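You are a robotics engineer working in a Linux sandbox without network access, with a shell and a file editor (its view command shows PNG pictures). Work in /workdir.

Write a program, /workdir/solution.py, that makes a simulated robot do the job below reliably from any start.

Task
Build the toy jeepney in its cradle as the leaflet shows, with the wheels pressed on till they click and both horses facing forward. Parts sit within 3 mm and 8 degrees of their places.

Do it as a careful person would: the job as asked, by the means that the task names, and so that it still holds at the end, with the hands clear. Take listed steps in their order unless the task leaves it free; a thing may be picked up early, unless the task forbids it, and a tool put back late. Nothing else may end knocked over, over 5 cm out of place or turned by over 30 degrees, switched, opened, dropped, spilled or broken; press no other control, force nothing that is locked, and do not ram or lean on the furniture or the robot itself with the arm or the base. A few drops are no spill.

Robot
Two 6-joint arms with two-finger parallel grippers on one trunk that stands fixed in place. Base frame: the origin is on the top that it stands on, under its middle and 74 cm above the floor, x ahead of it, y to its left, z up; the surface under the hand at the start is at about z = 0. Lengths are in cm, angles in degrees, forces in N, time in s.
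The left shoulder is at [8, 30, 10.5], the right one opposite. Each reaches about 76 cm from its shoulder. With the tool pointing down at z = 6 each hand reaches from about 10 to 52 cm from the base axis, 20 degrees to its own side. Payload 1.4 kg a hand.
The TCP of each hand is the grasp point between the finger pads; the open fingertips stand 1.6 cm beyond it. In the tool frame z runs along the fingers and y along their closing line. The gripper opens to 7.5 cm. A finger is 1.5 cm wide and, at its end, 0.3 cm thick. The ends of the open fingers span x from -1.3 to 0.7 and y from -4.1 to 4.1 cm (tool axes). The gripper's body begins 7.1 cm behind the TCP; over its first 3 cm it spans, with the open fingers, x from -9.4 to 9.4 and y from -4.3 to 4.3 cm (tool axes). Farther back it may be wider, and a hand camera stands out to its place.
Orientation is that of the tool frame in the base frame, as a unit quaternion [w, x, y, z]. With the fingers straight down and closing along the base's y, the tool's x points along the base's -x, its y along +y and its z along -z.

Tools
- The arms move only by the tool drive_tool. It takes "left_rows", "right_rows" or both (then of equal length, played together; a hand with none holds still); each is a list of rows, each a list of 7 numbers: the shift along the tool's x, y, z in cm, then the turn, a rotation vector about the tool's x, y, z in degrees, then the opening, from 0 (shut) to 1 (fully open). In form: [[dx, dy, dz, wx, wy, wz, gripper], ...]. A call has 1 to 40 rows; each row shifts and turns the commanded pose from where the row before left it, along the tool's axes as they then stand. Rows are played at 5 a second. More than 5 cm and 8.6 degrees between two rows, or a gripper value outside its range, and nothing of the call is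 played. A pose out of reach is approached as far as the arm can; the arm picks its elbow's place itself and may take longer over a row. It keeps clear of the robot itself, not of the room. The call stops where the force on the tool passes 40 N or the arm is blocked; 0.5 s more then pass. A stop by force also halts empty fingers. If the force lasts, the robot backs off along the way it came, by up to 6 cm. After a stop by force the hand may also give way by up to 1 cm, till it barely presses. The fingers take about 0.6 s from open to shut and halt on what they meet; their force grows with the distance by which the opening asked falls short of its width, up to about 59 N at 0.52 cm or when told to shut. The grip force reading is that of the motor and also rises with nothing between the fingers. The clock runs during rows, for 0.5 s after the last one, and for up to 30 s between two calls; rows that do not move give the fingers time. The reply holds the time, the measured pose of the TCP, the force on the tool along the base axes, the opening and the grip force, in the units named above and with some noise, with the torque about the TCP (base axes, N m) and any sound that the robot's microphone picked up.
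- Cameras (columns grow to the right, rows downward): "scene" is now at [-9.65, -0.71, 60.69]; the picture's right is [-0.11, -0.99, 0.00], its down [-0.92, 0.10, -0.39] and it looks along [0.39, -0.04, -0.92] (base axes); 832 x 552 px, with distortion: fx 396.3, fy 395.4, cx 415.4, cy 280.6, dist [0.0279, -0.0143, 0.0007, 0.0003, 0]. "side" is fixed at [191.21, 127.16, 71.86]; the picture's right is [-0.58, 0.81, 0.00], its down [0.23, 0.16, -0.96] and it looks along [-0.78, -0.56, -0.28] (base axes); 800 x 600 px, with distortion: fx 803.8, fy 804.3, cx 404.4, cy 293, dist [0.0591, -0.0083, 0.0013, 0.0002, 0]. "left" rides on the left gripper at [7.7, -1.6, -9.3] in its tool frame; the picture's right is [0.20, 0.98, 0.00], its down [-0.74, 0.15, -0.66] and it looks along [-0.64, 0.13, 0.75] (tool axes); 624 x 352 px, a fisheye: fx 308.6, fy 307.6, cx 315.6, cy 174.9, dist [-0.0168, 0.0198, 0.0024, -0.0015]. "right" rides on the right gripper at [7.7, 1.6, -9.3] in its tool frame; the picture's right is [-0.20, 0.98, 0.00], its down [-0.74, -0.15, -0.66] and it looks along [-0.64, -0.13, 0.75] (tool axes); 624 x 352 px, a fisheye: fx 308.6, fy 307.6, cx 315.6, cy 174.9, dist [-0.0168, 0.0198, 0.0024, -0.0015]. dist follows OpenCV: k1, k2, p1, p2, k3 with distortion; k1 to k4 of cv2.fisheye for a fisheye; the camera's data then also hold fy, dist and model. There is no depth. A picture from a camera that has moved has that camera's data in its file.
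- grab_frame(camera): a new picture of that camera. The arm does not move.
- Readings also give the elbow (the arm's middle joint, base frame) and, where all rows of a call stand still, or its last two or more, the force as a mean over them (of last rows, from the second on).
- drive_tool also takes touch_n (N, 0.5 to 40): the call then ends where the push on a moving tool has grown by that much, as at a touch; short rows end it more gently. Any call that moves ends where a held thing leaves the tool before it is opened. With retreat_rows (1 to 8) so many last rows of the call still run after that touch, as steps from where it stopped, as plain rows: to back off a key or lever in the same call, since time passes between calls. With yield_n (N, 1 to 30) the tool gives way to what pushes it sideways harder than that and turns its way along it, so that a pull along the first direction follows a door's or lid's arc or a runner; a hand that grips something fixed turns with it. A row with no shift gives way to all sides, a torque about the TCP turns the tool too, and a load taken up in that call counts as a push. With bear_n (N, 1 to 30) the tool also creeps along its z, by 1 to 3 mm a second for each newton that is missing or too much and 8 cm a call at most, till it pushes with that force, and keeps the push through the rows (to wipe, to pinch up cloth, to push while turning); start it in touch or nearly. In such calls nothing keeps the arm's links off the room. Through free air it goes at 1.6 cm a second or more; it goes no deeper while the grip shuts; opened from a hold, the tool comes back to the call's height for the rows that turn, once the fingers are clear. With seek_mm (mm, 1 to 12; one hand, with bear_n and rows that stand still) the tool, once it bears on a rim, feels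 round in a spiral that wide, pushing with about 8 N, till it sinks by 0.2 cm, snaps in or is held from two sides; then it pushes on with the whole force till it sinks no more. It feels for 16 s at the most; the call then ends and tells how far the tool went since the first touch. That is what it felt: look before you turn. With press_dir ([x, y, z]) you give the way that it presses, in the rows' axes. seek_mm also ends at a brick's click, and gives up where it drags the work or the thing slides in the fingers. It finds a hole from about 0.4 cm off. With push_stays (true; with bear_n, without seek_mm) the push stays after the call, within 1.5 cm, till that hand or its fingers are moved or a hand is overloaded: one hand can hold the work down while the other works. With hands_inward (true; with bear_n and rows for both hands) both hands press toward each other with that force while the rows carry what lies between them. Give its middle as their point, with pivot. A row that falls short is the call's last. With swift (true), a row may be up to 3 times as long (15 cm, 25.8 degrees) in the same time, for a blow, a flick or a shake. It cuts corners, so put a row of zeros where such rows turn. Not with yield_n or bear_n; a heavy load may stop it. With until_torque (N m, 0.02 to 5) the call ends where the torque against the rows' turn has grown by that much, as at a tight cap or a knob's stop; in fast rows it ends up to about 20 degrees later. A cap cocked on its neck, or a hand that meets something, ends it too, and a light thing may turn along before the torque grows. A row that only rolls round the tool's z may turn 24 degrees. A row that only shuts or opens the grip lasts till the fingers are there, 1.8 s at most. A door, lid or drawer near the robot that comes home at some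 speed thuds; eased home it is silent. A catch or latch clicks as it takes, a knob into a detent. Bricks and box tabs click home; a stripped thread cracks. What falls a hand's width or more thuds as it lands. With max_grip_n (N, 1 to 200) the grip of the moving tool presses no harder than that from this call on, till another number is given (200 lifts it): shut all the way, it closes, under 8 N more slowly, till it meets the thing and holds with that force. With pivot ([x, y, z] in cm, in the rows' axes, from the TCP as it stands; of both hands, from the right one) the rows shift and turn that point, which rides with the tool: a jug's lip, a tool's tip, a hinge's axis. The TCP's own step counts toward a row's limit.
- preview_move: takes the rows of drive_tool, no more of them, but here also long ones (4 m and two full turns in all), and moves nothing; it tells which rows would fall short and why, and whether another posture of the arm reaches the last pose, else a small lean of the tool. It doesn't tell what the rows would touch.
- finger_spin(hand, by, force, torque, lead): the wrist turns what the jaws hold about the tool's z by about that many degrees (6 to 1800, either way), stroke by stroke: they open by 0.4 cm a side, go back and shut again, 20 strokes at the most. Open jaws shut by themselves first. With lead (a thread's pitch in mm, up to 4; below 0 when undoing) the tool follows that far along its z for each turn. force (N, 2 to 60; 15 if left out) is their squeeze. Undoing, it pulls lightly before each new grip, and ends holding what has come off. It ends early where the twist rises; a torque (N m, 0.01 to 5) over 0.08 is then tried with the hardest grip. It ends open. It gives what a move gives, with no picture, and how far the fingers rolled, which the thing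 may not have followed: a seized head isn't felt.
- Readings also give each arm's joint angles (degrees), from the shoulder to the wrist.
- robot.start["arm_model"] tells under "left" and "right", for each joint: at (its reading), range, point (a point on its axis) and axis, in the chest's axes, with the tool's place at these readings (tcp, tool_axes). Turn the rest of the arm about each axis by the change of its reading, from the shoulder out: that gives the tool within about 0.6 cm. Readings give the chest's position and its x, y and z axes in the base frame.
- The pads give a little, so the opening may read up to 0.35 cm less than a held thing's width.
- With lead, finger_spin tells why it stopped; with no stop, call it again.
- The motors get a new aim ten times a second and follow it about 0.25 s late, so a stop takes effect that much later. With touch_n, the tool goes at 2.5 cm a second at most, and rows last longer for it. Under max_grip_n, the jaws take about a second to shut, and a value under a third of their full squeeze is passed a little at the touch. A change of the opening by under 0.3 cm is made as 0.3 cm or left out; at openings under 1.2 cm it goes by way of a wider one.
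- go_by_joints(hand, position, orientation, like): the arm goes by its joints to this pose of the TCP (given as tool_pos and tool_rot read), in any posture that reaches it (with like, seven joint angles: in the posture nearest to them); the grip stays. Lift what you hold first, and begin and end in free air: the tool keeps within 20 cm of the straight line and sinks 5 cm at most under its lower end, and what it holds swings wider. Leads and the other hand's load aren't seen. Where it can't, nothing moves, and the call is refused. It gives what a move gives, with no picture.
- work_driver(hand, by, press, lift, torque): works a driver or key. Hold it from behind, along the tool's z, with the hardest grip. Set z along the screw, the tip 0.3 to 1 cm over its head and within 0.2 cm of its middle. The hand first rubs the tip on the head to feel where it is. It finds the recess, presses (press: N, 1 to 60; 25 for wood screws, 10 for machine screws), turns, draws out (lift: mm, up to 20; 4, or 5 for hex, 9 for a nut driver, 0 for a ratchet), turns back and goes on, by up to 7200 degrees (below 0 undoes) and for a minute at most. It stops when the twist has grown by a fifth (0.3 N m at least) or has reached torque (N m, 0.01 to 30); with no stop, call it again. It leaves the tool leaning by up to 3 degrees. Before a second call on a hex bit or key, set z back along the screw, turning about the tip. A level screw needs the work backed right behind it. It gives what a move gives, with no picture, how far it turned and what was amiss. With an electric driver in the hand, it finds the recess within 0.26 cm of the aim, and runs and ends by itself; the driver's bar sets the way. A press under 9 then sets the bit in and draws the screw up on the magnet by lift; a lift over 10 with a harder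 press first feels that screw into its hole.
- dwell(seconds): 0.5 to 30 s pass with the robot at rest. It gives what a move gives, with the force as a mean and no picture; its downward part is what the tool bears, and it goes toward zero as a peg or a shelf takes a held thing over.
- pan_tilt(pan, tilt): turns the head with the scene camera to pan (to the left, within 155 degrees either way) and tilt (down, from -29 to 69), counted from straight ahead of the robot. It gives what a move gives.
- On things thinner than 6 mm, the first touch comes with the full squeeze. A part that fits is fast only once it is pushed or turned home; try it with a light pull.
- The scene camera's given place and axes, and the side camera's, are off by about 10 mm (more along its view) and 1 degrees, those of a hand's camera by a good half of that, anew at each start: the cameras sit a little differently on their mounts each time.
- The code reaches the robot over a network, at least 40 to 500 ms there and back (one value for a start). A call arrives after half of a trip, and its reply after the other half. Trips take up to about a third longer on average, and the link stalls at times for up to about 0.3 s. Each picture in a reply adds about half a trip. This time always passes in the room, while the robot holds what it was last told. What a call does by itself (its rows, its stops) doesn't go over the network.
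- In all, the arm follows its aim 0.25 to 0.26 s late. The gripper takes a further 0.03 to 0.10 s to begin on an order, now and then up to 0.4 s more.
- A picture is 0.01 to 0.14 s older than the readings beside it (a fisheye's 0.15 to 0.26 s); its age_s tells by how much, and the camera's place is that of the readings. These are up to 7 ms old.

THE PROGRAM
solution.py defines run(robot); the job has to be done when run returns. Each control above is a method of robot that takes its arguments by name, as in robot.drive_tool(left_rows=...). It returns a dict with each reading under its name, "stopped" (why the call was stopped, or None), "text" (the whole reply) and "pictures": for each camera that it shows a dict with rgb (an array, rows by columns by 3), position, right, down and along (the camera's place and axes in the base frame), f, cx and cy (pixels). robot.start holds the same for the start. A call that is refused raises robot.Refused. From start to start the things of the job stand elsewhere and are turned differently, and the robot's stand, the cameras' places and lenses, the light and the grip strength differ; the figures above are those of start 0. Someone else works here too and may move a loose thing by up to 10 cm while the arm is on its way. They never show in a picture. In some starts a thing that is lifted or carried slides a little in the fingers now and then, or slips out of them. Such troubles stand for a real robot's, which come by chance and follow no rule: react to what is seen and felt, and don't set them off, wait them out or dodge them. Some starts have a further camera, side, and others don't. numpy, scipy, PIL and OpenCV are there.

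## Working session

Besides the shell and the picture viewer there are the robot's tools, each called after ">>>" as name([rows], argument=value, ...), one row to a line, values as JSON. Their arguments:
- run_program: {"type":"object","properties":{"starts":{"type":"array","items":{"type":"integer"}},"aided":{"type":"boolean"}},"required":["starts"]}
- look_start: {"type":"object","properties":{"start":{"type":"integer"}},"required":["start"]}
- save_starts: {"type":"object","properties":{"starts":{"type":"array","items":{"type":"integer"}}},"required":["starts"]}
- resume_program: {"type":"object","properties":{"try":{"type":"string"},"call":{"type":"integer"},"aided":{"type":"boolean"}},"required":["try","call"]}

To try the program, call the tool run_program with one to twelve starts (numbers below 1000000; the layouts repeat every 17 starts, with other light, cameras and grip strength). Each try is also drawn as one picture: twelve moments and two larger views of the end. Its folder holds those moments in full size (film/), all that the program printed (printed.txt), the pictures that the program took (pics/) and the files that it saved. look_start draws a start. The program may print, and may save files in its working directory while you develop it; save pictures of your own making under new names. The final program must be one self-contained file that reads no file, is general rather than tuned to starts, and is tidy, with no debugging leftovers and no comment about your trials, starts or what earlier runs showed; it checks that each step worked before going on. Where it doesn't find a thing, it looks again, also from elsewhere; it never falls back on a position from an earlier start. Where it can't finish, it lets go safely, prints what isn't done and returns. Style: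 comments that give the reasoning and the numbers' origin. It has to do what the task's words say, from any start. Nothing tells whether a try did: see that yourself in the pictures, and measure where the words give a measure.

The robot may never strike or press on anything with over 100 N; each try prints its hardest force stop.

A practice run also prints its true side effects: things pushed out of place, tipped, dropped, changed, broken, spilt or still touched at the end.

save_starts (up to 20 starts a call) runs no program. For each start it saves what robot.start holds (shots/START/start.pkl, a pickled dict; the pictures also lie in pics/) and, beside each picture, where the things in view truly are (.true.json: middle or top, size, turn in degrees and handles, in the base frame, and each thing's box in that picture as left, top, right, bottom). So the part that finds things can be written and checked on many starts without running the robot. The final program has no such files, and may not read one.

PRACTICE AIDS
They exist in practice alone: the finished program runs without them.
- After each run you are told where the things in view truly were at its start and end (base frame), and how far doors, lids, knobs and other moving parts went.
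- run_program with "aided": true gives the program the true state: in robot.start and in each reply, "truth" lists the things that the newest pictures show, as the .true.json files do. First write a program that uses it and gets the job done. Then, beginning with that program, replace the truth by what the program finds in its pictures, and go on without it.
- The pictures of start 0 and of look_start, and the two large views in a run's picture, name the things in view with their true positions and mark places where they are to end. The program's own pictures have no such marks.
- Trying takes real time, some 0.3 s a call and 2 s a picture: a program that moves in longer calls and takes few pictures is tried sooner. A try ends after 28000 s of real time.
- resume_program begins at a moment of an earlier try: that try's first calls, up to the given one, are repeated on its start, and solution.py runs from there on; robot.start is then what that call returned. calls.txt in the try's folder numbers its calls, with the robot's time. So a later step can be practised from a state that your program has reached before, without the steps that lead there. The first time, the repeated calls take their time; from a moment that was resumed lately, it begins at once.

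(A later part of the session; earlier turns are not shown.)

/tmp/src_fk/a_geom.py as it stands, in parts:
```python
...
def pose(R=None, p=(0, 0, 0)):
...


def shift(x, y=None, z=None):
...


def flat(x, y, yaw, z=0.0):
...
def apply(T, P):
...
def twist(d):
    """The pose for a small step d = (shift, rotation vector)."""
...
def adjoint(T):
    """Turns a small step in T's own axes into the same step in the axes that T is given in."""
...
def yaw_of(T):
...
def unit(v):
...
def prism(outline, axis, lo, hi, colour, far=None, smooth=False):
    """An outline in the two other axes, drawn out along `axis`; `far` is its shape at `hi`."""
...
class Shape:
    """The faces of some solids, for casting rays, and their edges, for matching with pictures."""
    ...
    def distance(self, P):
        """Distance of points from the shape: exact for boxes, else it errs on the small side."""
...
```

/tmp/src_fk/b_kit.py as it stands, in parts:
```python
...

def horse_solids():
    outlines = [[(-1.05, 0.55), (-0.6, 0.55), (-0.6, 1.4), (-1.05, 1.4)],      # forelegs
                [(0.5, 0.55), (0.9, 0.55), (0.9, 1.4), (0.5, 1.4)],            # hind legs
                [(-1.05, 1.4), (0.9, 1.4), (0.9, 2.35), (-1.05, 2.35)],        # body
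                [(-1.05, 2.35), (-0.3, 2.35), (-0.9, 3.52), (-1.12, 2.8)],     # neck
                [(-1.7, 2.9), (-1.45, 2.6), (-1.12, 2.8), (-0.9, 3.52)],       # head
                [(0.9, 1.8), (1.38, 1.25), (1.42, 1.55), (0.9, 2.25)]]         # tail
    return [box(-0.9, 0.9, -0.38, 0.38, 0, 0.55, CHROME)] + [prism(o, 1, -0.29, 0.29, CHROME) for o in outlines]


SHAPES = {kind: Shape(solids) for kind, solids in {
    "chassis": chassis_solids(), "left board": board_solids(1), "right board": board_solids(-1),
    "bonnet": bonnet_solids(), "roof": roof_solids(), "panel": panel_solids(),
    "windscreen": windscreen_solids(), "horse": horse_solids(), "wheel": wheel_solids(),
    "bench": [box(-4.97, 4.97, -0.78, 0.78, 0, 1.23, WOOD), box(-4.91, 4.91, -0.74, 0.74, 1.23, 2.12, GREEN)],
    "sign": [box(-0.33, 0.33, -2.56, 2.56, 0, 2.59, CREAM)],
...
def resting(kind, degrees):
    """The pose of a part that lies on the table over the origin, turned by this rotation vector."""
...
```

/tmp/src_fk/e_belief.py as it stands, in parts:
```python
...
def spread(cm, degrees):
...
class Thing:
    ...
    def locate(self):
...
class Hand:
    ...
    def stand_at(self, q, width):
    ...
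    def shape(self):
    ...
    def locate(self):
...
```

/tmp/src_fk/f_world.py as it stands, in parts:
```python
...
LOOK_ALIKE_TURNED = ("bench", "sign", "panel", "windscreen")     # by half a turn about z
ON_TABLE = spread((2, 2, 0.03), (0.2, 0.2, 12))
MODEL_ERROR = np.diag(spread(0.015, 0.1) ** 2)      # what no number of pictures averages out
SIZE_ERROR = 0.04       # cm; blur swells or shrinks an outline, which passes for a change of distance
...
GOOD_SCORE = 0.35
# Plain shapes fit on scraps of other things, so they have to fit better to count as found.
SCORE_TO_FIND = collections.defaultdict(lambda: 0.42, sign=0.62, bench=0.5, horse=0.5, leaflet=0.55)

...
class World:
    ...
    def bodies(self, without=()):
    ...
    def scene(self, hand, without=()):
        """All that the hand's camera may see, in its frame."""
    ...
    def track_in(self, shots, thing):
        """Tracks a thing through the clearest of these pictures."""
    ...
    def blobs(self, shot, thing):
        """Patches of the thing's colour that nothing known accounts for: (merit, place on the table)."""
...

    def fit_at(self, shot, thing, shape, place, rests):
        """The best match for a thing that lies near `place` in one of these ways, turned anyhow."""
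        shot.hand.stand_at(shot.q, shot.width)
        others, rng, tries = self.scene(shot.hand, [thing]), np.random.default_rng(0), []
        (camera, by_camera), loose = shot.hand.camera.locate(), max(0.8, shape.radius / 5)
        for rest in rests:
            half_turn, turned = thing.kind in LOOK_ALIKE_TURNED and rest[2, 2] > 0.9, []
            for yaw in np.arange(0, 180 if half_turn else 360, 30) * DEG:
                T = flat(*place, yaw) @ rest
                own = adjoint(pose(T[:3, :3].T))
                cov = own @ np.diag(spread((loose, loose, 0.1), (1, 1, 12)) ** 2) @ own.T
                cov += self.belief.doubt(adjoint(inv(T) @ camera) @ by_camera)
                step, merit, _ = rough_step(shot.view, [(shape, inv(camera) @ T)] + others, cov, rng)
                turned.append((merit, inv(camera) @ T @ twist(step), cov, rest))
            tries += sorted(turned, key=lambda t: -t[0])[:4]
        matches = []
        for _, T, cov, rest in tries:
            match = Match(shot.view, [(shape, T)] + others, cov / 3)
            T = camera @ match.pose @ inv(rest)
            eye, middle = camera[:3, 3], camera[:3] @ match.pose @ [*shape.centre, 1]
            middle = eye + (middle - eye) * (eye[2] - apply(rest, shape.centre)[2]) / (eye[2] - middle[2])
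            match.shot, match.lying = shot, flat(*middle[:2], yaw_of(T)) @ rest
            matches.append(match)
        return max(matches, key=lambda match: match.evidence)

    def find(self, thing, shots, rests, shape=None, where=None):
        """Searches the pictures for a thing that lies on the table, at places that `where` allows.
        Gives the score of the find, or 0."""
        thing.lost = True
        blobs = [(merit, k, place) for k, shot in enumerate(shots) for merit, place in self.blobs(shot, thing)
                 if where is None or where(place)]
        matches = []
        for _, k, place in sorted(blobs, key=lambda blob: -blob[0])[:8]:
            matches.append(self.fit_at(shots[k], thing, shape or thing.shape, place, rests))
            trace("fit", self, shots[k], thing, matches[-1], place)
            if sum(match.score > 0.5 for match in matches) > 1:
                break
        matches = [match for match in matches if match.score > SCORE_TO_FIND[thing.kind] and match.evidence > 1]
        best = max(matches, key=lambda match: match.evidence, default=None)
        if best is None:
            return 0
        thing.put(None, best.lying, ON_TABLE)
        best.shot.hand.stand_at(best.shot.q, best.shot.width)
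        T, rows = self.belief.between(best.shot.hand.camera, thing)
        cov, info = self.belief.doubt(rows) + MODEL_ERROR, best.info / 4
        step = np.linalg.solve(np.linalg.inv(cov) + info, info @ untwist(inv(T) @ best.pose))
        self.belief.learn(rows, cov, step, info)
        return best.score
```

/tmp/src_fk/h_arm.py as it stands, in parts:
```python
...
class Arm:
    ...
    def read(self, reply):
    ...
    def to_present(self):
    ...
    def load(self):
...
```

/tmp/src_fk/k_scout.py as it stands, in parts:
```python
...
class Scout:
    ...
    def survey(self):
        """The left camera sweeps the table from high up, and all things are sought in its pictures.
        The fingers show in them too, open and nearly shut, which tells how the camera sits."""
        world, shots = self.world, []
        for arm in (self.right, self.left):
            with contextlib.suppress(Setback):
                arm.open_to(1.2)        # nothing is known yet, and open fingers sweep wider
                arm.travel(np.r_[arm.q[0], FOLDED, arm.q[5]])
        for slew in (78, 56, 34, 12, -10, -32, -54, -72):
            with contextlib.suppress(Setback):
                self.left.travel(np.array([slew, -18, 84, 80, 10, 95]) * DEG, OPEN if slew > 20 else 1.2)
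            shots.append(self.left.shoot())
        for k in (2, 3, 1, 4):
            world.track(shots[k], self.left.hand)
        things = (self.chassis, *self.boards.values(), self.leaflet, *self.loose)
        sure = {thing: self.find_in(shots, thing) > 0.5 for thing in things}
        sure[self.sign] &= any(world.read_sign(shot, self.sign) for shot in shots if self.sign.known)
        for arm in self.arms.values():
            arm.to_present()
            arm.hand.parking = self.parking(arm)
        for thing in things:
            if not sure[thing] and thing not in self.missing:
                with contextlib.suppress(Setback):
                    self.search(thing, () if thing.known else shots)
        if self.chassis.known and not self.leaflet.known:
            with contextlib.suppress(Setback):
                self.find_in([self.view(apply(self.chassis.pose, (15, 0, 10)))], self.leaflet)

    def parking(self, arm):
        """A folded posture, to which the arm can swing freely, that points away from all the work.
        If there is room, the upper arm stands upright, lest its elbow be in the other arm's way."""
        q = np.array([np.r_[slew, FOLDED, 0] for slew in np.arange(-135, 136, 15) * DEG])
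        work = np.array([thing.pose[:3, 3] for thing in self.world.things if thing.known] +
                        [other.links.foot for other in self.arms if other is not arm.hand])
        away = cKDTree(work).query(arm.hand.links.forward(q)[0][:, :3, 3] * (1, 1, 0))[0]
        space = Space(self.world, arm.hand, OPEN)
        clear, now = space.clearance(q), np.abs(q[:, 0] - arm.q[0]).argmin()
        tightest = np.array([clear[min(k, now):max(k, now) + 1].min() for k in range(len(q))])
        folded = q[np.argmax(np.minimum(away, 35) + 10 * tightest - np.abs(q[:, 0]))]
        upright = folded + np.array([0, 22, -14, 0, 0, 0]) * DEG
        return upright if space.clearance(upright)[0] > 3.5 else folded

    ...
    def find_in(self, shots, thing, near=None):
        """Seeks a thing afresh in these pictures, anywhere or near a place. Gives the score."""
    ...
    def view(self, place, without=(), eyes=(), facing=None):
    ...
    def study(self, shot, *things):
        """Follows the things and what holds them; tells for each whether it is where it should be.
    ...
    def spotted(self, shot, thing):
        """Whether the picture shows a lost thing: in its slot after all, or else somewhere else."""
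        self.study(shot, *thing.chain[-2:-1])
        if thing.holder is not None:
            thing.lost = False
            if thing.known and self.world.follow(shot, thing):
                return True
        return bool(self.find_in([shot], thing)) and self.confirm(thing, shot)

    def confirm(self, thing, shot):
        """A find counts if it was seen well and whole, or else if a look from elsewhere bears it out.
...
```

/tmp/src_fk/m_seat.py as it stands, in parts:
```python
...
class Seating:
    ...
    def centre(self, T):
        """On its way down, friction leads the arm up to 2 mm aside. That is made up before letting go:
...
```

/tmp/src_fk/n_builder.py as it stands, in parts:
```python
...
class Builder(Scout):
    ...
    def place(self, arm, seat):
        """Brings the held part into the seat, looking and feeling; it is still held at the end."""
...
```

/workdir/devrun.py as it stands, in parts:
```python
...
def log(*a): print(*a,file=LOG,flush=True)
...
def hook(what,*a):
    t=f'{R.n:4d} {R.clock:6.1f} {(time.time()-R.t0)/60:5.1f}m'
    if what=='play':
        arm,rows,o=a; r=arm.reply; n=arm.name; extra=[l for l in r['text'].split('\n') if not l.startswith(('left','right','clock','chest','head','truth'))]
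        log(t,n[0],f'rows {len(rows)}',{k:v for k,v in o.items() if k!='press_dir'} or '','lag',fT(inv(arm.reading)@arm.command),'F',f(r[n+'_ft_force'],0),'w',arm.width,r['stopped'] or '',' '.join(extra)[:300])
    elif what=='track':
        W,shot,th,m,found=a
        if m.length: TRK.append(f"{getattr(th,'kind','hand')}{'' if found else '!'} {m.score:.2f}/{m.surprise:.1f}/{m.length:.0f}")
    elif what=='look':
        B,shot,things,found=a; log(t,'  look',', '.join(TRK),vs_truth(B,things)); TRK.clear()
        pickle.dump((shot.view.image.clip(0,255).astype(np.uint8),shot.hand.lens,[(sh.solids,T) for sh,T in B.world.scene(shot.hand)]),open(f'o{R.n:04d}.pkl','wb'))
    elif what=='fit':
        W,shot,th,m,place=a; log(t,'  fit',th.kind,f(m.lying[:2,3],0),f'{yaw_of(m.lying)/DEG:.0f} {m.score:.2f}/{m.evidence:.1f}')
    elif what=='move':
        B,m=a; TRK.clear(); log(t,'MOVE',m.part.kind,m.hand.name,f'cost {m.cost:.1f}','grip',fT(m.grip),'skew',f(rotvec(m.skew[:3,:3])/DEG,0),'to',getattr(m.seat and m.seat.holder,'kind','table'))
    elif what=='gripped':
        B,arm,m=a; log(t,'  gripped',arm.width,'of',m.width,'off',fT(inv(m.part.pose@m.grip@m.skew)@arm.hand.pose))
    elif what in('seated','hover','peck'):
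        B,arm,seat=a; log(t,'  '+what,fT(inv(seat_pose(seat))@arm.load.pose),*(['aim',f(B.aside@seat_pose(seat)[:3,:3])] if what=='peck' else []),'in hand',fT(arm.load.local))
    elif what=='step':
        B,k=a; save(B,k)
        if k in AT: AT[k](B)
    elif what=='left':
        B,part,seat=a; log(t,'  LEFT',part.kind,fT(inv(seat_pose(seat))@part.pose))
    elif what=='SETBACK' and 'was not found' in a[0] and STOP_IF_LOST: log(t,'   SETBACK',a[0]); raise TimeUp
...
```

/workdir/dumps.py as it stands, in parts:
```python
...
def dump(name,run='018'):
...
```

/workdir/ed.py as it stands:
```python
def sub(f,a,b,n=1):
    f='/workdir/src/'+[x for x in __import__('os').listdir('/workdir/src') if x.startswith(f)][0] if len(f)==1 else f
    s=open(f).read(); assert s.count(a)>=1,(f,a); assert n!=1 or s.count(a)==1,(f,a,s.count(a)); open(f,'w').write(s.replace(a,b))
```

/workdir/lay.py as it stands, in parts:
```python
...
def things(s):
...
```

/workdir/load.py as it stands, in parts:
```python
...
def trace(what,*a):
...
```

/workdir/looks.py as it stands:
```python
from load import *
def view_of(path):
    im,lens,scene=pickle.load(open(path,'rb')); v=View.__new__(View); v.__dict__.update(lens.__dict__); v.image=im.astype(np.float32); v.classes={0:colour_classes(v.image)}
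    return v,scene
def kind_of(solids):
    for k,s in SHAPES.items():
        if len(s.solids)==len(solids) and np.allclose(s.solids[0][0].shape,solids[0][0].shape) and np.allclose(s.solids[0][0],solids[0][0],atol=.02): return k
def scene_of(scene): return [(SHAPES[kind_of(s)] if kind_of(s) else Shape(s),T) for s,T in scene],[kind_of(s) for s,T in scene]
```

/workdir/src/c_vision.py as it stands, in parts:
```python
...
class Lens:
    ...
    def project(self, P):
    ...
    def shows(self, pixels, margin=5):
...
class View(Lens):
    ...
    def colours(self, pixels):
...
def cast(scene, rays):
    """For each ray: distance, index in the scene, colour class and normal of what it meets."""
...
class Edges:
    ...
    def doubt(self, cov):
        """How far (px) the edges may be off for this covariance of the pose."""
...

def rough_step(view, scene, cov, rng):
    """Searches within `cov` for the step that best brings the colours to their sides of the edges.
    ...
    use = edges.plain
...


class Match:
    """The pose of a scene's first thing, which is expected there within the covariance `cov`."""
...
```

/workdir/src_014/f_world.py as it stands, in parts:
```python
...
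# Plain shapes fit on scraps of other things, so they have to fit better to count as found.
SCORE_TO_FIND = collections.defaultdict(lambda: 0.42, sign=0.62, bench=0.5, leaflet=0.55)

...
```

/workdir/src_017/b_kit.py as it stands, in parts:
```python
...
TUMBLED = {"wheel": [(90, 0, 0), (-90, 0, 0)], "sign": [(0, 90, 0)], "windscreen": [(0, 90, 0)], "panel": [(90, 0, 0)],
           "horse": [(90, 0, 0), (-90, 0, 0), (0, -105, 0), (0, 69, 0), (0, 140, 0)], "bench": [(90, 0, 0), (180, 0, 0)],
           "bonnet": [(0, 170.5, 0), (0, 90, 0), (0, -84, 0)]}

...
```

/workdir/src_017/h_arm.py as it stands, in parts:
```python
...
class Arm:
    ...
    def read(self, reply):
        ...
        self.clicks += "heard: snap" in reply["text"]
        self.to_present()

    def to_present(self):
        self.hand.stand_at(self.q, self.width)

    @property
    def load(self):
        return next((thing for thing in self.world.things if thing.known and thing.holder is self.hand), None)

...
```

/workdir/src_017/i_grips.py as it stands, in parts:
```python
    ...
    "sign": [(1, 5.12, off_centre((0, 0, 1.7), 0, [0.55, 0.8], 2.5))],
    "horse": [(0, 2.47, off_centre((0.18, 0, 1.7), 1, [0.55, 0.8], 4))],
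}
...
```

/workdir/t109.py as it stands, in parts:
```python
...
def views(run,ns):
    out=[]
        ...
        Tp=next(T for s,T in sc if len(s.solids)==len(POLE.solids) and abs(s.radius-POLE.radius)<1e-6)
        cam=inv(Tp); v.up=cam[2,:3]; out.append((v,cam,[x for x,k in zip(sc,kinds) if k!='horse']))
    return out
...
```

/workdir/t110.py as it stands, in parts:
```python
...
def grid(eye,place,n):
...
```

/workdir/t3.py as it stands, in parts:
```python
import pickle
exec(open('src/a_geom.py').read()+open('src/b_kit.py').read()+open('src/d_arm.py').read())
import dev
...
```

View /workdir/v/m.jpg

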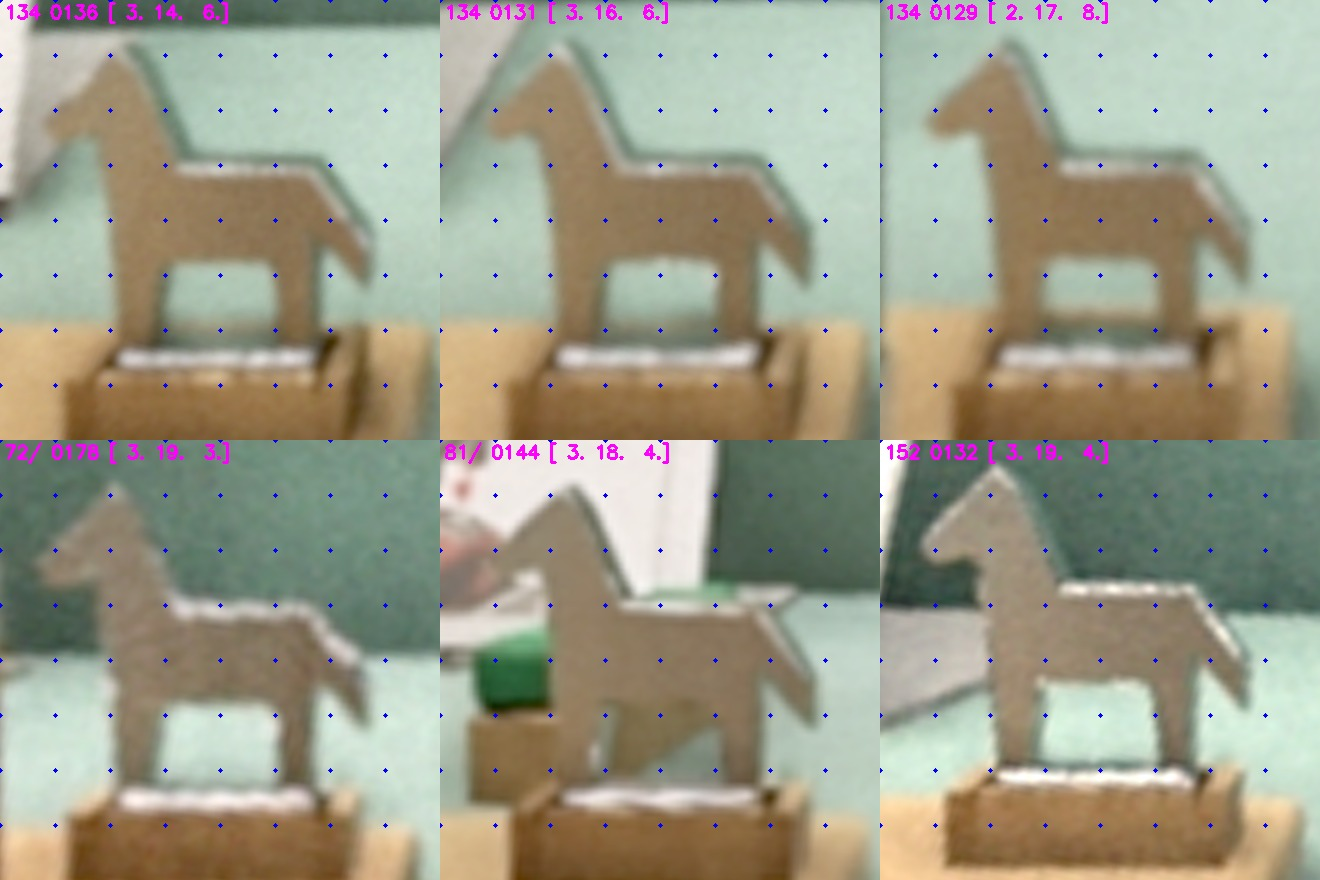

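```bash
cd /workdir && export OMP_NUM_THREADS=1 OPENBLAS_NUM_THREADS=1; python - <<'E'
s=open('src/b_kit.py').read()
a=s.index('def horse_solids'); b=s.index('SHAPES = {')
s=s[:a]+'''def horse_solids():
    outlines = [[(-0.9, 0.8), (-0.62, 0.8), (-0.52, 1.62), (-1.0, 1.62)],       # forelegs
                [(0.6, 0.8), (0.88, 0.8), (0.88, 1.62), (0.53, 1.62)],          # hind legs
                [(-1.0, 1.62), (0.88, 1.62), (0.88, 2.42), (-1.08, 2.42)],      # body
                [(-1.08, 2.42), (-0.42, 2.42), (-0.92, 3.6), (-1.13, 2.83)],    # neck
                [(-1.63, 2.9), (-1.5, 2.7), (-1.13, 2.83), (-0.92, 3.6)],       # head
                [(0.88, 1.88), (1.33, 1.4), (1.36, 1.8), (0.88, 2.42)]]         # tail
    return [box(-0.9, 0.9, -0.38, 0.38, 0, 0.8, CHROME)] + [prism(o, 1, -0.29, 0.29, CHROME) for o in outlines]


'''+s[b:]
open('src/b_kit.py','w').write(s)
E
cat > t113.py <<'E'
from looks import *
from scipy.spatial import ConvexHull
sh=SHAPES['horse']; P=np.unique(sh.a[:,[0,2]],axis=0); H=ConvexHull(P); g=np.random.default_rng(0).uniform((-1.7,-.4,0),(1.4,.4,3.6),(40000,3)); com=g[sh.distance(g)<=0].mean(0)[[0,2]]; print('com',com)
for (i,j),e in zip(H.simplices,H.equations):
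    t=(com-P[i])@(P[j]-P[i])/np.sum((P[j]-P[i])**2); print(P[i],P[j],round(np.arctan2(e[0],-e[1])/DEG),'stable' if 0<t<1 else '',round(t,2))
res=[]
for f in sorted(glob.glob('runs/018_*/o*.pkl'))[::2]:
    im,lens,sc=pickle.load(open(f,'rb')); old=[Shape(s) if kind_of(s) is None and len(s)==7 else None for s,T in sc] if False else None
    idx=[i for i,(s,T) in enumerate(sc) if len(s)==7 and np.ptp(s[0][0],axis=0).max()<2 and np.linalg.norm(T[:3,3])<21 and T[2,3]>3 and lens.shows(lens.project(T[:3,3]),30)]
    if not idx: continue
    v,_=view_of(f); S,_=scene_of(sc); cov=np.diag(spread(.12,2)**2)
    for i in idx:
        a,b=[Match(v,[(x,sc[i][1])]+S[:i]+S[i+1:],cov) for x in (Shape(sc[i][0]),sh)]
        if a.length and b.length: res.append((a.score,b.score,*(b.step-a.step)[:3]))
res=np.array(res); print(len(res),res.mean(0),np.percentile(res[:,:2],[10,50],axis=0),res.std(0))
E
python t113.py
```

```text
com [-0.11  1.42]
[-0.9  0. ] [-1.63  2.9 ] -76 stable 0.4
[0.9 0. ] [-0.9  0. ] 0 stable 0.56
[-0.92  3.6 ] [-1.63  2.9 ] -135 stable 0.95
[1.33 1.4 ] [1.36 1.8 ] 86  -0.21
[1.33 1.4 ] [0.9 0. ] 73 stable 0.27
[0.88 2.42] [1.36 1.8 ] 128 stable 0.23
[0.88 2.42] [-0.92  3.6 ] 147 stable 0.13
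148 [ 0.5   0.52 -0.01 -0.01 -0.01] [[0.35 0.39]
 [0.5  0.52]] [0.13 0.13 0.06 0.04 0.06]
```

```bash
cd /workdir && export OMP_NUM_THREADS=1 OPENBLAS_NUM_THREADS=1; python - <<'E'
from ed import sub
sub('b','''           "horse": [(90, 0, 0), (-90, 0, 0), (0, -105, 0), (0, 69, 0), (0, 140, 0)], "bench": [(90, 0, 0), (180, 0, 0)],
           "bonnet": [(0, 170.5, 0), (0, 90, 0), (0, -84, 0)]}''','''           "horse": [(90, 0, 0), (-90, 0, 0), (0, -76, 0), (0, 73, 0), (0, 128, 0), (0, 147, 0)],
           "bench": [(90, 0, 0), (180, 0, 0)], "bonnet": [(0, 170.5, 0), (0, 90, 0), (0, -84, 0)]}''')
sub('i','"horse": [(0, 2.47,','"horse": [(0, 2.38,')
sub('t109.py',"[x for x,k in zip(sc,kinds) if k!='horse']","[x for x in sc if x[0].radius>2.7 or len(x[0].solids)!=7]")
E
python t110.py
```

```text
144 3.7395122051239014
0.56 (0, 147, 0) 288 [0.58 0.7  0.57 0.27 0.65 0.61]
0.51 (0, -76, 0) 108 [0.51 0.61 0.55 0.23 0.63 0.52]
0.44 (0, 73, 0) 108 [0.41 0.49 0.51 0.15 0.62 0.49]
0.43 (0, 73, 0) 288 [0.41 0.51 0.46 0.19 0.56 0.42]
0.41 (0, 128, 0) 276 [0.36 0.52 0.41 0.18 0.6  0.41]
128 2.5090513229370117
0.46 (0, 73, 0) 324 [0.35 0.27 0.79 0.45]
0.41 (0, 0, 0) 144 [0.34 0.23 0.69 0.37]
0.40 (0, -76, 0) 144 [0.3  0.25 0.7  0.34]
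0.38 (0, 128, 0) 132 [0.26 0.29 0.67 0.31]
0.36 (0, 147, 0) 132 [0.29 0.25 0.66 0.25]
```

View /workdir/v/m.jpg

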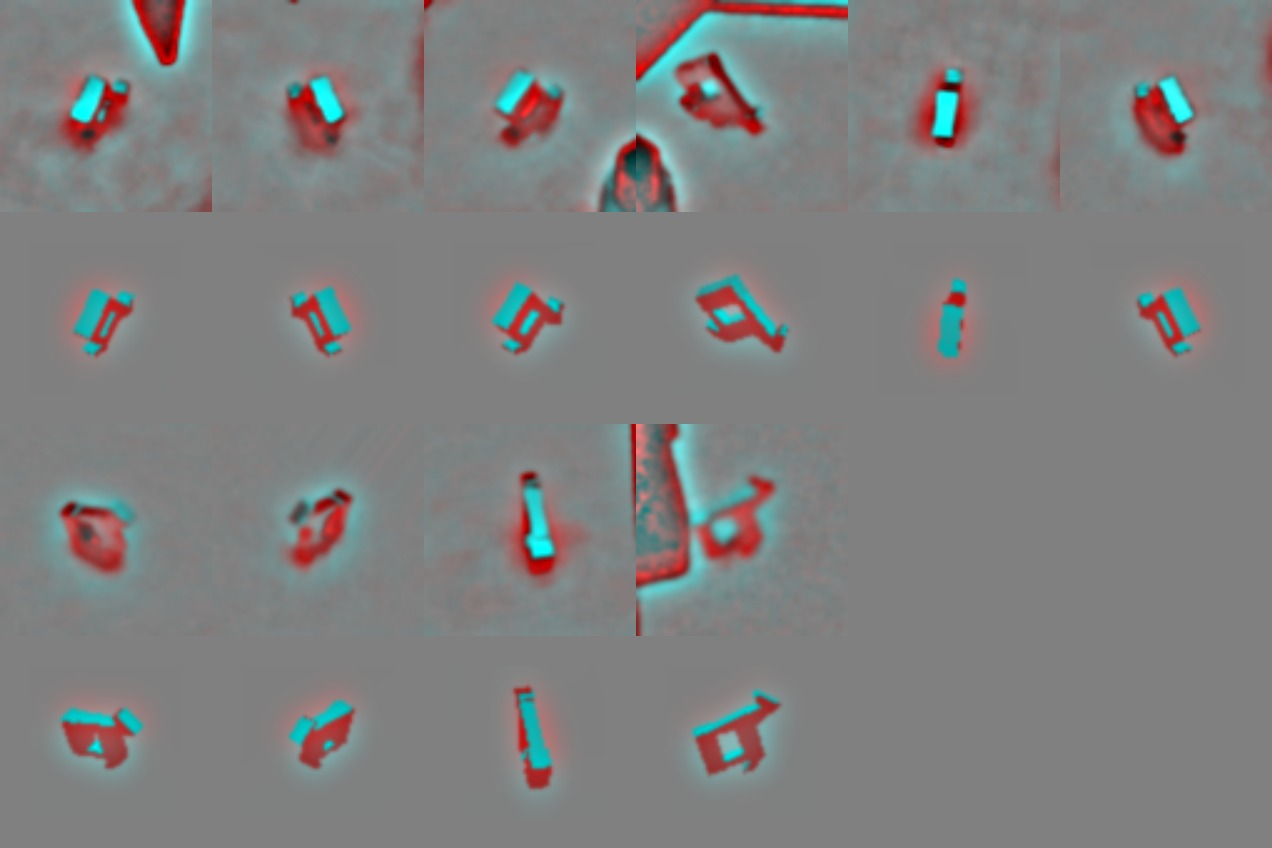

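```bash
cd /workdir && sed -n 1,60p src/a_geom.py; grep -n "skin\|def distance\|def cast" src/a_geom.py
```

```text
import collections
import contextlib
import functools
import itertools

import cv2
import numpy as np
from scipy.ndimage import minimum_filter
from scipy.sparse.csgraph import dijkstra
from scipy.spatial import cKDTree
from scipy.spatial.distance import cdist
from scipy.spatial.transform import Rotation

# ----------------------------------------------------------------------------------------------
# Poses are 4 x 4 matrices; lengths are in cm and angles in radians unless a name says degrees.
# ----------------------------------------------------------------------------------------------
DEG = np.pi / 180
UP = np.array([0.0, 0.0, 1.0])


def rot(v):
    return cv2.Rodrigues(np.asarray(v, float))[0]


def rotvec(R):
    return Rotation.from_matrix(R).as_rotvec()


def pose(R=None, p=(0, 0, 0)):
    T = np.eye(4)
    if R is not None:
        T[:3, :3] = R
    T[:3, 3] = p
    return T


def shift(x, y=None, z=None):
    return pose(None, x if y is None else (x, y, z))


def flat(x, y, yaw, z=0.0):
    return pose(rot([0, 0, yaw]), (x, y, z))


def inv(T):
    return pose(T[:3, :3].T, -T[:3, :3].T @ T[:3, 3])


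def apply(T, P):
    return np.asarray(P) @ T[:3, :3].T + T[:3, 3]


def twist(d):
    """The pose for a small step d = (shift, rotation vector)."""
    return pose(rot(d[3:]), d[:3])


def untwist(T):
    return np.r_[T[:3, 3], rotvec(T[:3, :3])]

144:    def cast(self, eye, rays):
163:    def distance(self, P):
171:    def skin(self):
```

```bash
cd /workdir && export OMP_NUM_THREADS=1 OPENBLAS_NUM_THREADS=1; python - <<'E'
from ed import sub
sub('a','from scipy.sparse.csgraph','from scipy.optimize import linprog\nfrom scipy.sparse.csgraph')
sub('c','''def rough_step(view''','''def window(eye, place, mm):
    """Points 1 mm apart round a place, square to the line of sight, and the axes of that grid."""
    across = unit(np.cross(place - eye, UP))
    axes = np.array([across, np.cross(unit(place - eye), across)])
    return place + np.stack(np.meshgrid(*[np.arange(-mm, mm + 1) / 10] * 2), -1) @ axes, axes


def sharpened(image):
    """Takes out what changes gently, as shadows and glare do."""
    return cv2.GaussianBlur(np.float32(image), (0, 0), 0.7) - cv2.GaussianBlur(np.float32(image), (0, 0), 6)


def mirror_image(shape, T, eye, place):
    """By how much a chrome thing is greener and brighter than the table, as logarithms. Its faces
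    mirror the table (darker), the walls (grey) or the ceiling (white)."""
    rays = unit(window(eye, place, 30)[0] - eye).reshape(-1, 3)
    _, who, _, normal = cast([(shape, shift(-eye) @ T)], rays)
    rise = rays[:, 2] - 2 * (rays * normal).sum(1) * normal[:, 2]
    looks = np.c_[np.interp(rise, (-0.25, 0.05), (0.06, -0.45)), np.interp(rise, (0.1, 0.6), (-0.3, 0.2))]
    return sharpened((looks * (who == 0)[:, None]).reshape(61, 61, 2))


def rough_step(view''')
s=open('src/f_world.py').read()
a=s.index('    def fit_at(self'); b=s.index('    def find(self')
s=s[:a]+'''    def let_down(self, thing, T):
        """How a part would rest on the things that are there, if on a bare table it had the pose T."""
        skin, middle = apply(T, thing.shape.skin), apply(T, thing.shape.centre)
        sky = middle + 500 * UP
        rays = unit(skin - sky)
        depth = cast([(shape, shift(-sky) @ X) for shape, X in self.bodies([thing])], rays)[0]
        floor = np.maximum(sky[2] + depth * rays[:, 2], 0)
        if (floor < skin[:, 2] + 0.1).all():
            return T
        levers = np.c_[np.ones(len(skin)), (skin - middle)[:, :2]]
        rise, *slope = linprog((1, 0, 0), -levers, skin[:, 2] - floor, bounds=[(None, None), (-0.8, 0.8), (-0.8, 0.8)]).x
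        return shift(middle + rise * UP) @ pose(rot([slope[1], -slope[0], 0])) @ shift(-middle) @ T

    def fit_at(self, shot, thing, shape, place, rests):
        """The best match for a thing whose colour shows at `place`, and that lies in one of these
        ways, turned anyhow. A part that has been lost may have come down on other things."""
        shot.hand.stand_at(shot.q, shot.width)
        others, rng, tries = self.scene(shot.hand, [thing]), np.random.default_rng(0), []
        (camera, by_camera), loose = shot.hand.camera.locate(), max(0.8, shape.radius / 5)
        eye, spot = camera[:3, 3], np.r_[place, thing.shape.centre[2]]
        coloured = 5.2 * UP if thing.kind == "panel" else thing.shape.centre

        def behind(point, height):      # the point at that height on the same line of sight
            return eye + (point - eye) * (eye[2] - height) / (eye[2] - point[2])

        def lay(on_table):
            for _ in range(3):
                T = self.let_down(thing, on_table) if thing.placed and thing.kind in FACES else on_table
                step = shift(behind(spot, apply(T, coloured)[2]) - apply(T, coloured))
                propped, on_table = T is not on_table, step @ on_table
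            return step @ T, propped
        for rest in rests:
            half_turn, turned = thing.kind in LOOK_ALIKE_TURNED and rest[2, 2] > 0.9, []
            for yaw in np.arange(0, 180 if half_turn else 360, 30) * DEG:
                T, propped = lay(flat(*place, yaw) @ rest)
                own = adjoint(pose(T[:3, :3].T))
                cov = own @ np.diag((spread((loose, loose, 0.1), (1, 1, 12)) + propped * PROPPED) ** 2) @ own.T
                cov += self.belief.doubt(adjoint(inv(T) @ camera) @ by_camera)
                step, merit, _ = rough_step(shot.view, [(shape, inv(camera) @ T)] + others, cov, rng)
                turned.append((merit, inv(camera) @ T @ twist(step), cov, rest, propped))
            tries += sorted(turned, key=lambda t: -t[0])[:4]
        matches = []
        for _, T, cov, rest, propped in tries:
            match = Match(shot.view, [(shape, T)] + others, cov / 3)
            T = camera @ match.pose
            middle = behind(apply(T, shape.centre), apply(rest, shape.centre)[2])
            match.shot, match.propped = shot, propped
            match.lying = T if propped else flat(*middle[:2], yaw_of(T @ inv(rest))) @ rest
            matches.append(match)
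        return max(matches, key=lambda match: match.evidence)

    def fit_horse(self, shots, place):
        """The score (a correlation) and the pose of the horse that best explains these pictures of a
        place on the table. Its edges hardly show there, so its faces are compared."""
        moves = np.array([(x, y, 0) for x in range(-18, 19) for y in range(-18, 19) if np.hypot(x, y) <= 18])     # mm
        pictures, best = [], (0, None)
        for shot in shots:
            shot.hand.stand_at(shot.q, shot.width)
            camera = shot.hand.camera.pose
            points, axes = window(camera[:3, 3], place, 48)
            seen = apply(inv(camera), points)
            pixels = shot.view.project(seen)
            bare = (cast(self.scene(shot.hand), unit(seen).reshape(-1, 3))[1] < 0).reshape(97, 97) & shot.view.shows(pixels)
            bare = minimum_filter(bare, 9)
            red, green, blue = np.moveaxis(np.log(shot.view.colours(pixels) + 10), -1, 0)
            looks = np.dstack([3 * green - 1.5 * (red + blue), green])
            looks = np.clip(looks - np.median(looks[bare] if bare.any() else 0, axis=0), -0.6, 0.3) * bare[..., None]
            pictures.append((camera[:3, 3], sharpened(looks), *np.rint(moves @ axes.T + 18).astype(int).T))
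        for turn, yaw in itertools.product([(0, 0, 0), *TUMBLED["horse"]], np.arange(0, 360, 10) * DEG):
            T, scores = flat(*place[:2], yaw) @ resting("horse", turn), 0
            for eye, picture, columns, rows in pictures:
                alike = cv2.matchTemplate(picture, mirror_image(SHAPES["horse"], T, eye, place), cv2.TM_CCORR_NORMED)
                alike = 0.2 * alike + 0.8 * cv2.dilate(alike, np.ones((7, 7)))      # the cameras may be 3 mm off
                scores = scores + alike[rows, columns] / len(pictures)
            if scores.max() > best[0]:
                best = scores.max(), shift(moves[scores.argmax()] / 10) @ T
        trace("horse", self, shots, place, best)
        return best

'''+s[b:]
open('src/f_world.py','w').write(s)
sub('f','thing.put(None, best.lying, ON_TABLE)','thing.put(None, best.lying, ON_TABLE + best.propped * PROPPED)')
sub('f','''MODEL_ERROR =''','''PROPPED = spread((0, 0, 0.6), (8, 8, 0))        # the further doubt about a part that lies on others
MODEL_ERROR =''')
sub('f','sign=0.62, bench=0.5, horse=0.5, leaflet=0.55','sign=0.62, bench=0.5, leaflet=0.55')
sub('k','''        return bool(self.find_in([shot], thing)) and self.confirm(thing, shot)
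''','''        if thing.kind == "horse":
            return self.find_horse(shot, thing)
        return bool(self.find_in([shot], thing)) and self.confirm(thing, shot)

    def find_horse(self, shot, horse):
        """One picture can't tell how a horse lies. So the likeliest patch is looked at from four
        sides, at last broadside, as long as it goes on looking like one."""
        horse.lost, shots, eyes = True, [], []
        patches = sorted(self.world.blobs(shot, horse), key=lambda patch: -patch[0])[:5]
        fits = [self.world.fit_horse([shot], np.r_[place, horse.shape.centre[2]]) for _, place in patches]
        score, T = max(fits, key=lambda fit: fit[0], default=(0, None))
        while score > GOOD_SCORE and len(shots) < 4:
            self.to_present()
            middle = apply(T, horse.shape.centre)
            shots.append(self.view(middle, (), eyes, T[:3, 1] if len(shots) > 1 else None))
            self.study(shots[-1])
            eyes.append(shots[-1].hand.camera.pose[:3, 3])
            score, T = self.world.fit_horse(shots, middle)
        if score > GOOD_SCORE:
            horse.put(None, T, spread((0.2, 0.2, 0.03), (1, 1, 4)))
            self.world.track_in(shots, horse)
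        self.to_present()
        return horse.known
''')
s=open('src/k_scout.py').read()
s=s.replace('''        for arm in self.arms.values():
            arm.to_present()
        return''','''        self.to_present()
        return''')
s=s.replace('''        for arm in self.arms.values():
            arm.to_present()
            arm.hand.parking''','''        for arm in self.arms.values():
            arm.hand.parking''')
s=s.replace('''for shot in shots if self.sign.known)
''','''for shot in shots if self.sign.known)
        self.to_present()
''')
s=s.replace('''    def parking(self, arm):''','''    def to_present(self):
        """To read an earlier picture, a hand is imagined where it was then; this undoes that."""
        for arm in self.arms.values():
            arm.to_present()

    def parking(self, arm):''')
open('src/k_scout.py','w').write(s)
sub('devrun.py','''    elif what=='move':''','''    elif what=='horse':
        W,shots,place,(sc,T)=a; log(t,'  horse',len(shots),f(place,1),f'{sc:.2f}','' if T is None else f(apply(T,SHAPES['horse'].centre),1)+' up '+f(T[2,:3])+f' y {np.arctan2(T[1,1],T[0,1])/DEG:.0f}')
        if len(shots)>1:
            out=[]
            for s in shots: s.hand.stand_at(s.q,s.width); out.append((s.view.image.clip(0,255).astype(np.uint8),s.hand.lens,[(sh.solids,X) for sh,X in W.scene(s.hand)]))
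            pickle.dump((out,place),open(f'h{R.n:04d}.pkl','wb'))
    elif what=='move':''')
E
grep -n "to_present" src/*.py | wc -l; (FORCE="horse 6" python fake.py 1 "steps=[7,12]" > /tmp/fk1.txt 2>&1 &);  FORCE="panel 1" python fake.py 7 "steps=[8]"; sleep 15; cat /tmp/fk1.txt; grep -v " rows " /tmp/fk/1/log.txt | tail -42 | cut -c1-170
```

```text
10
8 panel Defeat('the panel was not found')
7 MISSING wheel,wheel,bench,panel,horse,wheel,wheel,bench,panel,horse,windscreen,bonnet,roof,sign 42s robot 335s rss 345MB 64:forced panel (90, 0, 0)
  37   54.6   0.4m   look hand 1.04/0.1/634, chassis 0.88/0.5/87, bonnet 0.96/0.0/1109, right board 0.89/0.6/390 || true -10.5 -43.5 4.8 yaw -2 err -0.03 -0.02 0.01
  39   57.9   0.4m   seated -0.07 0.01 0.85 | 0.2 0.2 0.1 in hand 1.26 -0.00 2.54 | 0.0 -140.0 -0.0
  40   59.2   0.4m   seated 0.03 -0.03 0.46 | -0.2 0.0 -0.2 in hand 1.26 -0.00 2.54 | 0.0 -140.0 -0.0
  41   60.5   0.4m   seated 0.02 0.04 0.21 | 0.1 -0.0 0.1 in hand 1.26 -0.00 2.54 | 0.0 -140.0 -0.0
  42   61.8   0.4m   seated -0.02 -0.01 -0.19 | 0.0 0.0 -0.2 in hand 1.26 -0.00 2.54 | 0.0 -140.0 -0.0
  43   63.1   0.4m   seated 0.05 -0.06 -0.48 | -0.0 -0.1 0.3 in hand 1.26 -0.00 2.54 | 0.0 -140.0 -0.0
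  44   64.4   0.4m   seated -0.01 0.09 -0.85 | 0.0 0.1 -0.1 in hand 1.26 -0.00 2.54 | 0.0 -140.0 -0.0
  46   66.7   0.4m   look hand 1.04/0.1/881, chassis 0.80/0.3/87, bonnet 0.91/5.0/902, right board 0.85/1.0/389 || true -10.5 -43.3 2.0 yaw -2 err 0.09 0.02 -0.06
  46   66.7   0.4m   LEFT bonnet 0.11 0.12 -0.05 | 0.0 0.1 -0.1
  46   66.7   0.5m MOVE bonnet left cost 0.0 grip -0.10 0.00 3.10 | 0.0 180.0 0.0 skew 0 0 0 to chassis
  48   70.3   0.5m   look hand 1.02/0.1/875, chassis 0.87/0.4/465, bonnet 0.98/1.0/1071, right board 0.83/0.3/408 || true -10.5 -43.3 2.0 yaw -2 err 0.04 0.00 -0.04
  50   72.3   0.5m   look hand 1.02/0.1/881, chassis 0.82/0.1/379, bonnet 0.97/0.5/1133, right board 0.86/0.1/470, roof 0.98/0.2/749 || true -10.5 -43.3 2.0 yaw -2 err 0.
  52   75.6   0.5m   gripped 5.46 of 5.46 off 0.09 0.07 0.04 | -0.1 0.1 -0.1
  54   77.3   0.5m   look hand 1.00/0.1/654, chassis 0.81/0.1/337, bonnet 0.94/0.3/1232, right board 0.87/0.1/486, roof 0.98/0.2/606 || true -10.5 -43.3 3.6 yaw -2 err 0.
  56   81.5   0.5m   look hand 0.95/0.1/639, chassis 0.82/0.2/559, bonnet 0.93/0.2/1206, left board 0.88/0.3/447, right board 0.90/0.3/567, sign 1.03/0.1/55 || true -8.7 
  58   83.5   0.5m   look hand 0.91/0.2/648, chassis 0.86/0.1/683, bonnet 0.93/0.1/1209, left board 0.87/0.2/444, right board 0.90/0.2/594, sign 1.00/0.3/37 || true -8.9 
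  59   85.1   0.5m   hover 0.01 0.02 1.06 | 0.2 0.1 -0.0 in hand -0.18 0.00 3.04 | 0.0 179.8 -0.0
  60   87.2   0.5m   peck -0.04 0.06 0.37 | -0.1 0.0 -0.1 aim 0.00 0.00 0.00 in hand -0.18 0.00 3.04 | 0.0 179.8 -0.0
  61   88.5   0.5m   seated 0.06 -0.05 -0.00 | 0.1 -0.1 0.0 in hand -0.18 0.00 3.04 | 0.0 179.8 -0.0
  62   89.6   0.5m   seated -0.04 -0.03 0.13 | -0.1 -0.1 -0.0 in hand -0.18 0.00 3.04 | 0.0 179.8 -0.0
  64   91.9   0.5m   look hand 0.97/0.1/828, chassis 0.82/0.1/765, bonnet 0.97/0.0/1029, left board 0.86/0.1/417, right board 0.89/0.1/559, sign 1.01/0.2/42 || true -8.8 
  64   91.9   0.5m   LEFT bonnet -0.00 -0.00 0.00 | 0.0 -0.0 0.0
  64   91.9   0.5m    corners -0.00 -0.00 0.00 0.01 0.00 -0.00 0.00 | 0.24 0.24 0.23 0.23 0.04 0.04 0.03 | -0.00 -0.00
CHECKPOINT 12 call 64
  64   91.9   0.5m MOVE horse left cost 0.6 grip -0.30 0.00 2.82 | 0.0 170.0 0.0 skew 0 0 0 to bonnet
  66   96.1   0.6m   look hand 1.05/0.1/763, right board 0.90/0.2/451, horse 0.49/0.3/56, roof 0.85/0.5/389 || true 6.4 -25.4 2.6 yaw -93 err -0.01 0.00 -0.00
  68   98.1   0.6m   look hand 1.04/0.0/743, right board 0.90/0.2/473, horse 0.46/0.2/63, roof 0.87/0.2/322 || true 6.4 -25.4 2.6 yaw -93 err -0.01 0.00 -0.00
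  70  101.4   0.6m   gripped 0.58 of 0.58 off -0.02 0.07 0.02 | -0.2 0.4 -0.2
  72  103.1   0.6m   look hand 1.06/0.1/700, horse 0.64/0.5/74, right board 0.90/0.1/489, roof 0.90/0.1/319 || true 6.4 -25.3 4.2 yaw -93 err -0.02 -0.01 0.01
   SIM forced horse (0, 147, 0)
  73  107.5   0.6m    SETBACK a part slipped out of the fingers
  76  117.9   0.6m   look hand 0.75/1.7/877, bonnet 0.60/1.3/568, chassis 0.77/1.5/225, right board 0.87/0.6/328 
  78  123.5   0.6m   look hand 0.98/0.3/763, chassis 0.84/0.7/574, right board 0.87/0.9/634 
  78  123.5   0.6m   horse 1 41.7 9.4 1.8 0.45 42.1 9.8 1.1 up -0.54 0.00 -0.84 y -170
  81  134.2   0.6m   look hand 1.01/0.1/883, chassis 0.88/0.2/269, right board 0.92/0.2/788, roof 0.92/0.1/195, sign 1.05/0.4/56 
  81  134.2   0.6m   horse 1 42.1 9.8 1.1 0.54 42.0 10.0 1.2 up -0.79 0.00 -0.62 y -150
  83  141.4   0.6m   look hand 0.99/0.0/804, right board 0.81/0.2/586, roof 0.90/0.2/519 
  83  141.4   0.7m   horse 2 42.0 10.0 1.2 0.55 42.2 9.8 1.1 up -0.54 0.00 -0.84 y -160
  85  148.0   0.7m   look hand 1.01/0.0/884, chassis 0.87/0.3/345, right board 0.84/0.5/476, roof 0.94/0.2/444, sign 1.04/0.5/151 
  85  148.0   0.7m   horse 3 42.2 9.8 1.1 0.56 42.2 9.8 1.1 up -0.54 0.00 -0.84 y -160
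  88  157.9   0.7m   look hand 0.98/0.1/841, chassis 0.77/1.3/216, right board 0.92/0.7/613, roof 1.00/0.6/868 
  88  157.9   0.8m   horse 4 42.2 9.8 1.1 0.53 41.9 9.4 1.1 up -0.54 0.00 -0.84 y -160
```

```bash
cd /workdir; cat /tmp/fk1.txt; grep -v " rows " /tmp/fk/1/log.txt | grep "MOVE\|SETBACK\|SIM\|END" | tail -12 | cut -c1-170; echo; grep -v " rows " /tmp/fk/7/log.txt | grep -A28 "SIM forced" | cut -c1-170
```

```text
1 MISSING wheel,wheel,bench,panel,wheel,wheel,bench,panel,horse,windscreen,roof,sign 147s robot 267s rss 335MB 104:forced horse (0, 147, 0)
  25   33.4   0.4m MOVE bonnet left cost 6.9 grip -0.66 0.00 2.83 | 0.0 140.0 0.0 skew 0 0 0 to table
  46   66.7   0.5m MOVE bonnet left cost 0.0 grip -0.10 0.00 3.10 | 0.0 180.0 0.0 skew 0 0 0 to chassis
  64   91.9   0.5m MOVE horse left cost 0.6 grip -0.30 0.00 2.82 | 0.0 170.0 0.0 skew 0 0 0 to bonnet
   SIM forced horse (0, 147, 0)
  73  107.5   0.6m    SETBACK a part slipped out of the fingers
  88  157.9   1.2m MOVE horse left cost 27.1 grip -0.93 0.00 1.74 | 103.2 0.0 147.4 skew -27 0 -36 to table
 110  194.9   1.7m MOVE horse left cost 9.8 grip -1.15 0.00 3.47 | 0.0 170.0 0.0 skew 0 0 0 to bonnet
 118  209.1   1.8m    SETBACK the horse sits in the fingers otherwise than planned
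 118  209.1   2.3m MOVE horse left cost 14.6 grip -1.45 0.02 2.92 | 0.1 145.2 -1.2 skew 0 145 -1 to table
 129  228.0   2.4m MOVE horse left cost 8.5 grip 0.76 0.00 3.10 | -0.0 -170.0 -0.0 skew 0 0 0 to bonnet
END real 147.49023962020874 cpu 147.409465002

   SIM forced panel (90, 0, 0)
  38   67.0   0.3m    SETBACK a part slipped out of the fingers
  41   77.6   0.3m   look hand 0.97/0.5/876, chassis 0.78/0.5/826, right board 0.93/0.6/839 
  43   81.6   0.3m   look hand 1.05/0.3/932, chassis 0.83/0.7/894, right board 0.84/0.3/518 
  46   92.1   0.3m   look hand 0.93/0.1/893, chassis 0.83/0.2/1142, left board 1.00/0.6/222, right board 0.92/0.4/382, bench 0.99/0.4/593, sign 1.04/0.3/185 
  48   96.1   0.3m   look hand 0.82/0.1/880, chassis 0.88/0.1/1496, bench 1.03/0.2/425, sign 1.03/0.3/89 
  50   98.9   0.3m   look hand 0.92/0.0/890, chassis 0.84/0.2/1600, bench 1.01/0.3/459, sign 1.05/0.2/99 
  52  102.9   0.3m   look hand 0.74/0.0/865, chassis 0.83/0.2/994, right board 0.94/0.2/257, bench 1.03/0.5/406, sign 0.98/0.2/112 
  54  106.9   0.3m   look hand 0.73/0.1/867, chassis 0.91/0.2/1040, left board 1.04/0.1/120, bench 0.99/0.3/393, sign 1.02/0.1/50 
  56  113.1   0.3m   look hand 0.87/0.0/862, chassis 0.93/0.2/776, sign 1.04/0.3/169 
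  58  120.3   0.4m   look hand 0.91/0.0/884, chassis 0.89/0.3/907, bench 0.93/0.4/158 
  60  127.5   0.4m   look hand 0.98/0.0/879, chassis 0.94/0.1/430, right board 1.04/0.1/78, sign 1.02/0.3/105 
  62  131.5   0.4m   look hand 1.03/0.0/911, left board 1.00/0.2/111 
  64  135.5   0.4m   look hand 1.03/0.0/892, chassis 0.79/0.4/166, right board 0.99/0.4/229, sign 1.03/0.3/162 
  66  142.1   0.4m   look hand 1.00/0.0/892, chassis 0.74/0.2/833, bench 0.78/0.5/76 
  68  149.1   0.4m   look hand 0.96/0.1/873, chassis 0.84/0.1/892, sign 1.00/0.1/46 
  70  153.1   0.4m   look hand 1.04/0.0/910, chassis 0.93/0.1/258 
  72  155.9   0.4m   look hand 1.03/0.0/904, left board 0.97/0.2/137, bench 1.01/0.6/197 
  72  155.9   0.4m    SETBACK the panel was not found
  75  167.0   0.4m   look hand 0.98/0.2/890, chassis 0.80/0.2/808, right board 0.93/0.3/852 
  77  171.0   0.4m   look hand 1.05/0.2/931, chassis 0.83/0.4/889, right board 0.85/0.3/518 
  80  181.5   0.4m   look hand 0.93/0.0/894, chassis 0.83/0.1/1143, left board 1.01/0.1/219, right board 0.91/0.2/385, bench 0.99/0.3/592, sign 1.04/0.2/185 
  82  185.5   0.5m   look hand 0.82/0.0/882, chassis 0.88/0.1/1508, bench 1.03/0.2/425, sign 1.03/0.1/85 
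  84  188.3   0.5m   look hand 0.92/0.0/894, chassis 0.85/0.1/1595, bench 1.00/0.3/460, sign 1.05/0.2/99 
  86  192.3   0.5m   look hand 0.75/0.0/867, chassis 0.83/0.3/992, right board 0.94/0.2/257, bench 1.02/0.4/407, sign 0.99/0.3/115 
  88  196.3   0.5m   look hand 0.73/0.1/870, chassis 0.90/0.2/1027, left board 1.04/0.1/120, bench 1.01/0.3/397, sign 1.00/0.1/51 
  90  202.5   0.5m   look hand 0.87/0.1/842, chassis 0.93/0.1/788, sign 1.05/0.2/172 
  92  209.7   0.5m   look hand 0.92/0.0/884, chassis 0.89/0.2/919, bench 0.92/0.2/156 
  94  216.9   0.5m   look hand 0.98/0.0/873, chassis 0.95/0.2/430, right board 1.03/0.3/84, sign 1.02/0.3/108 
```

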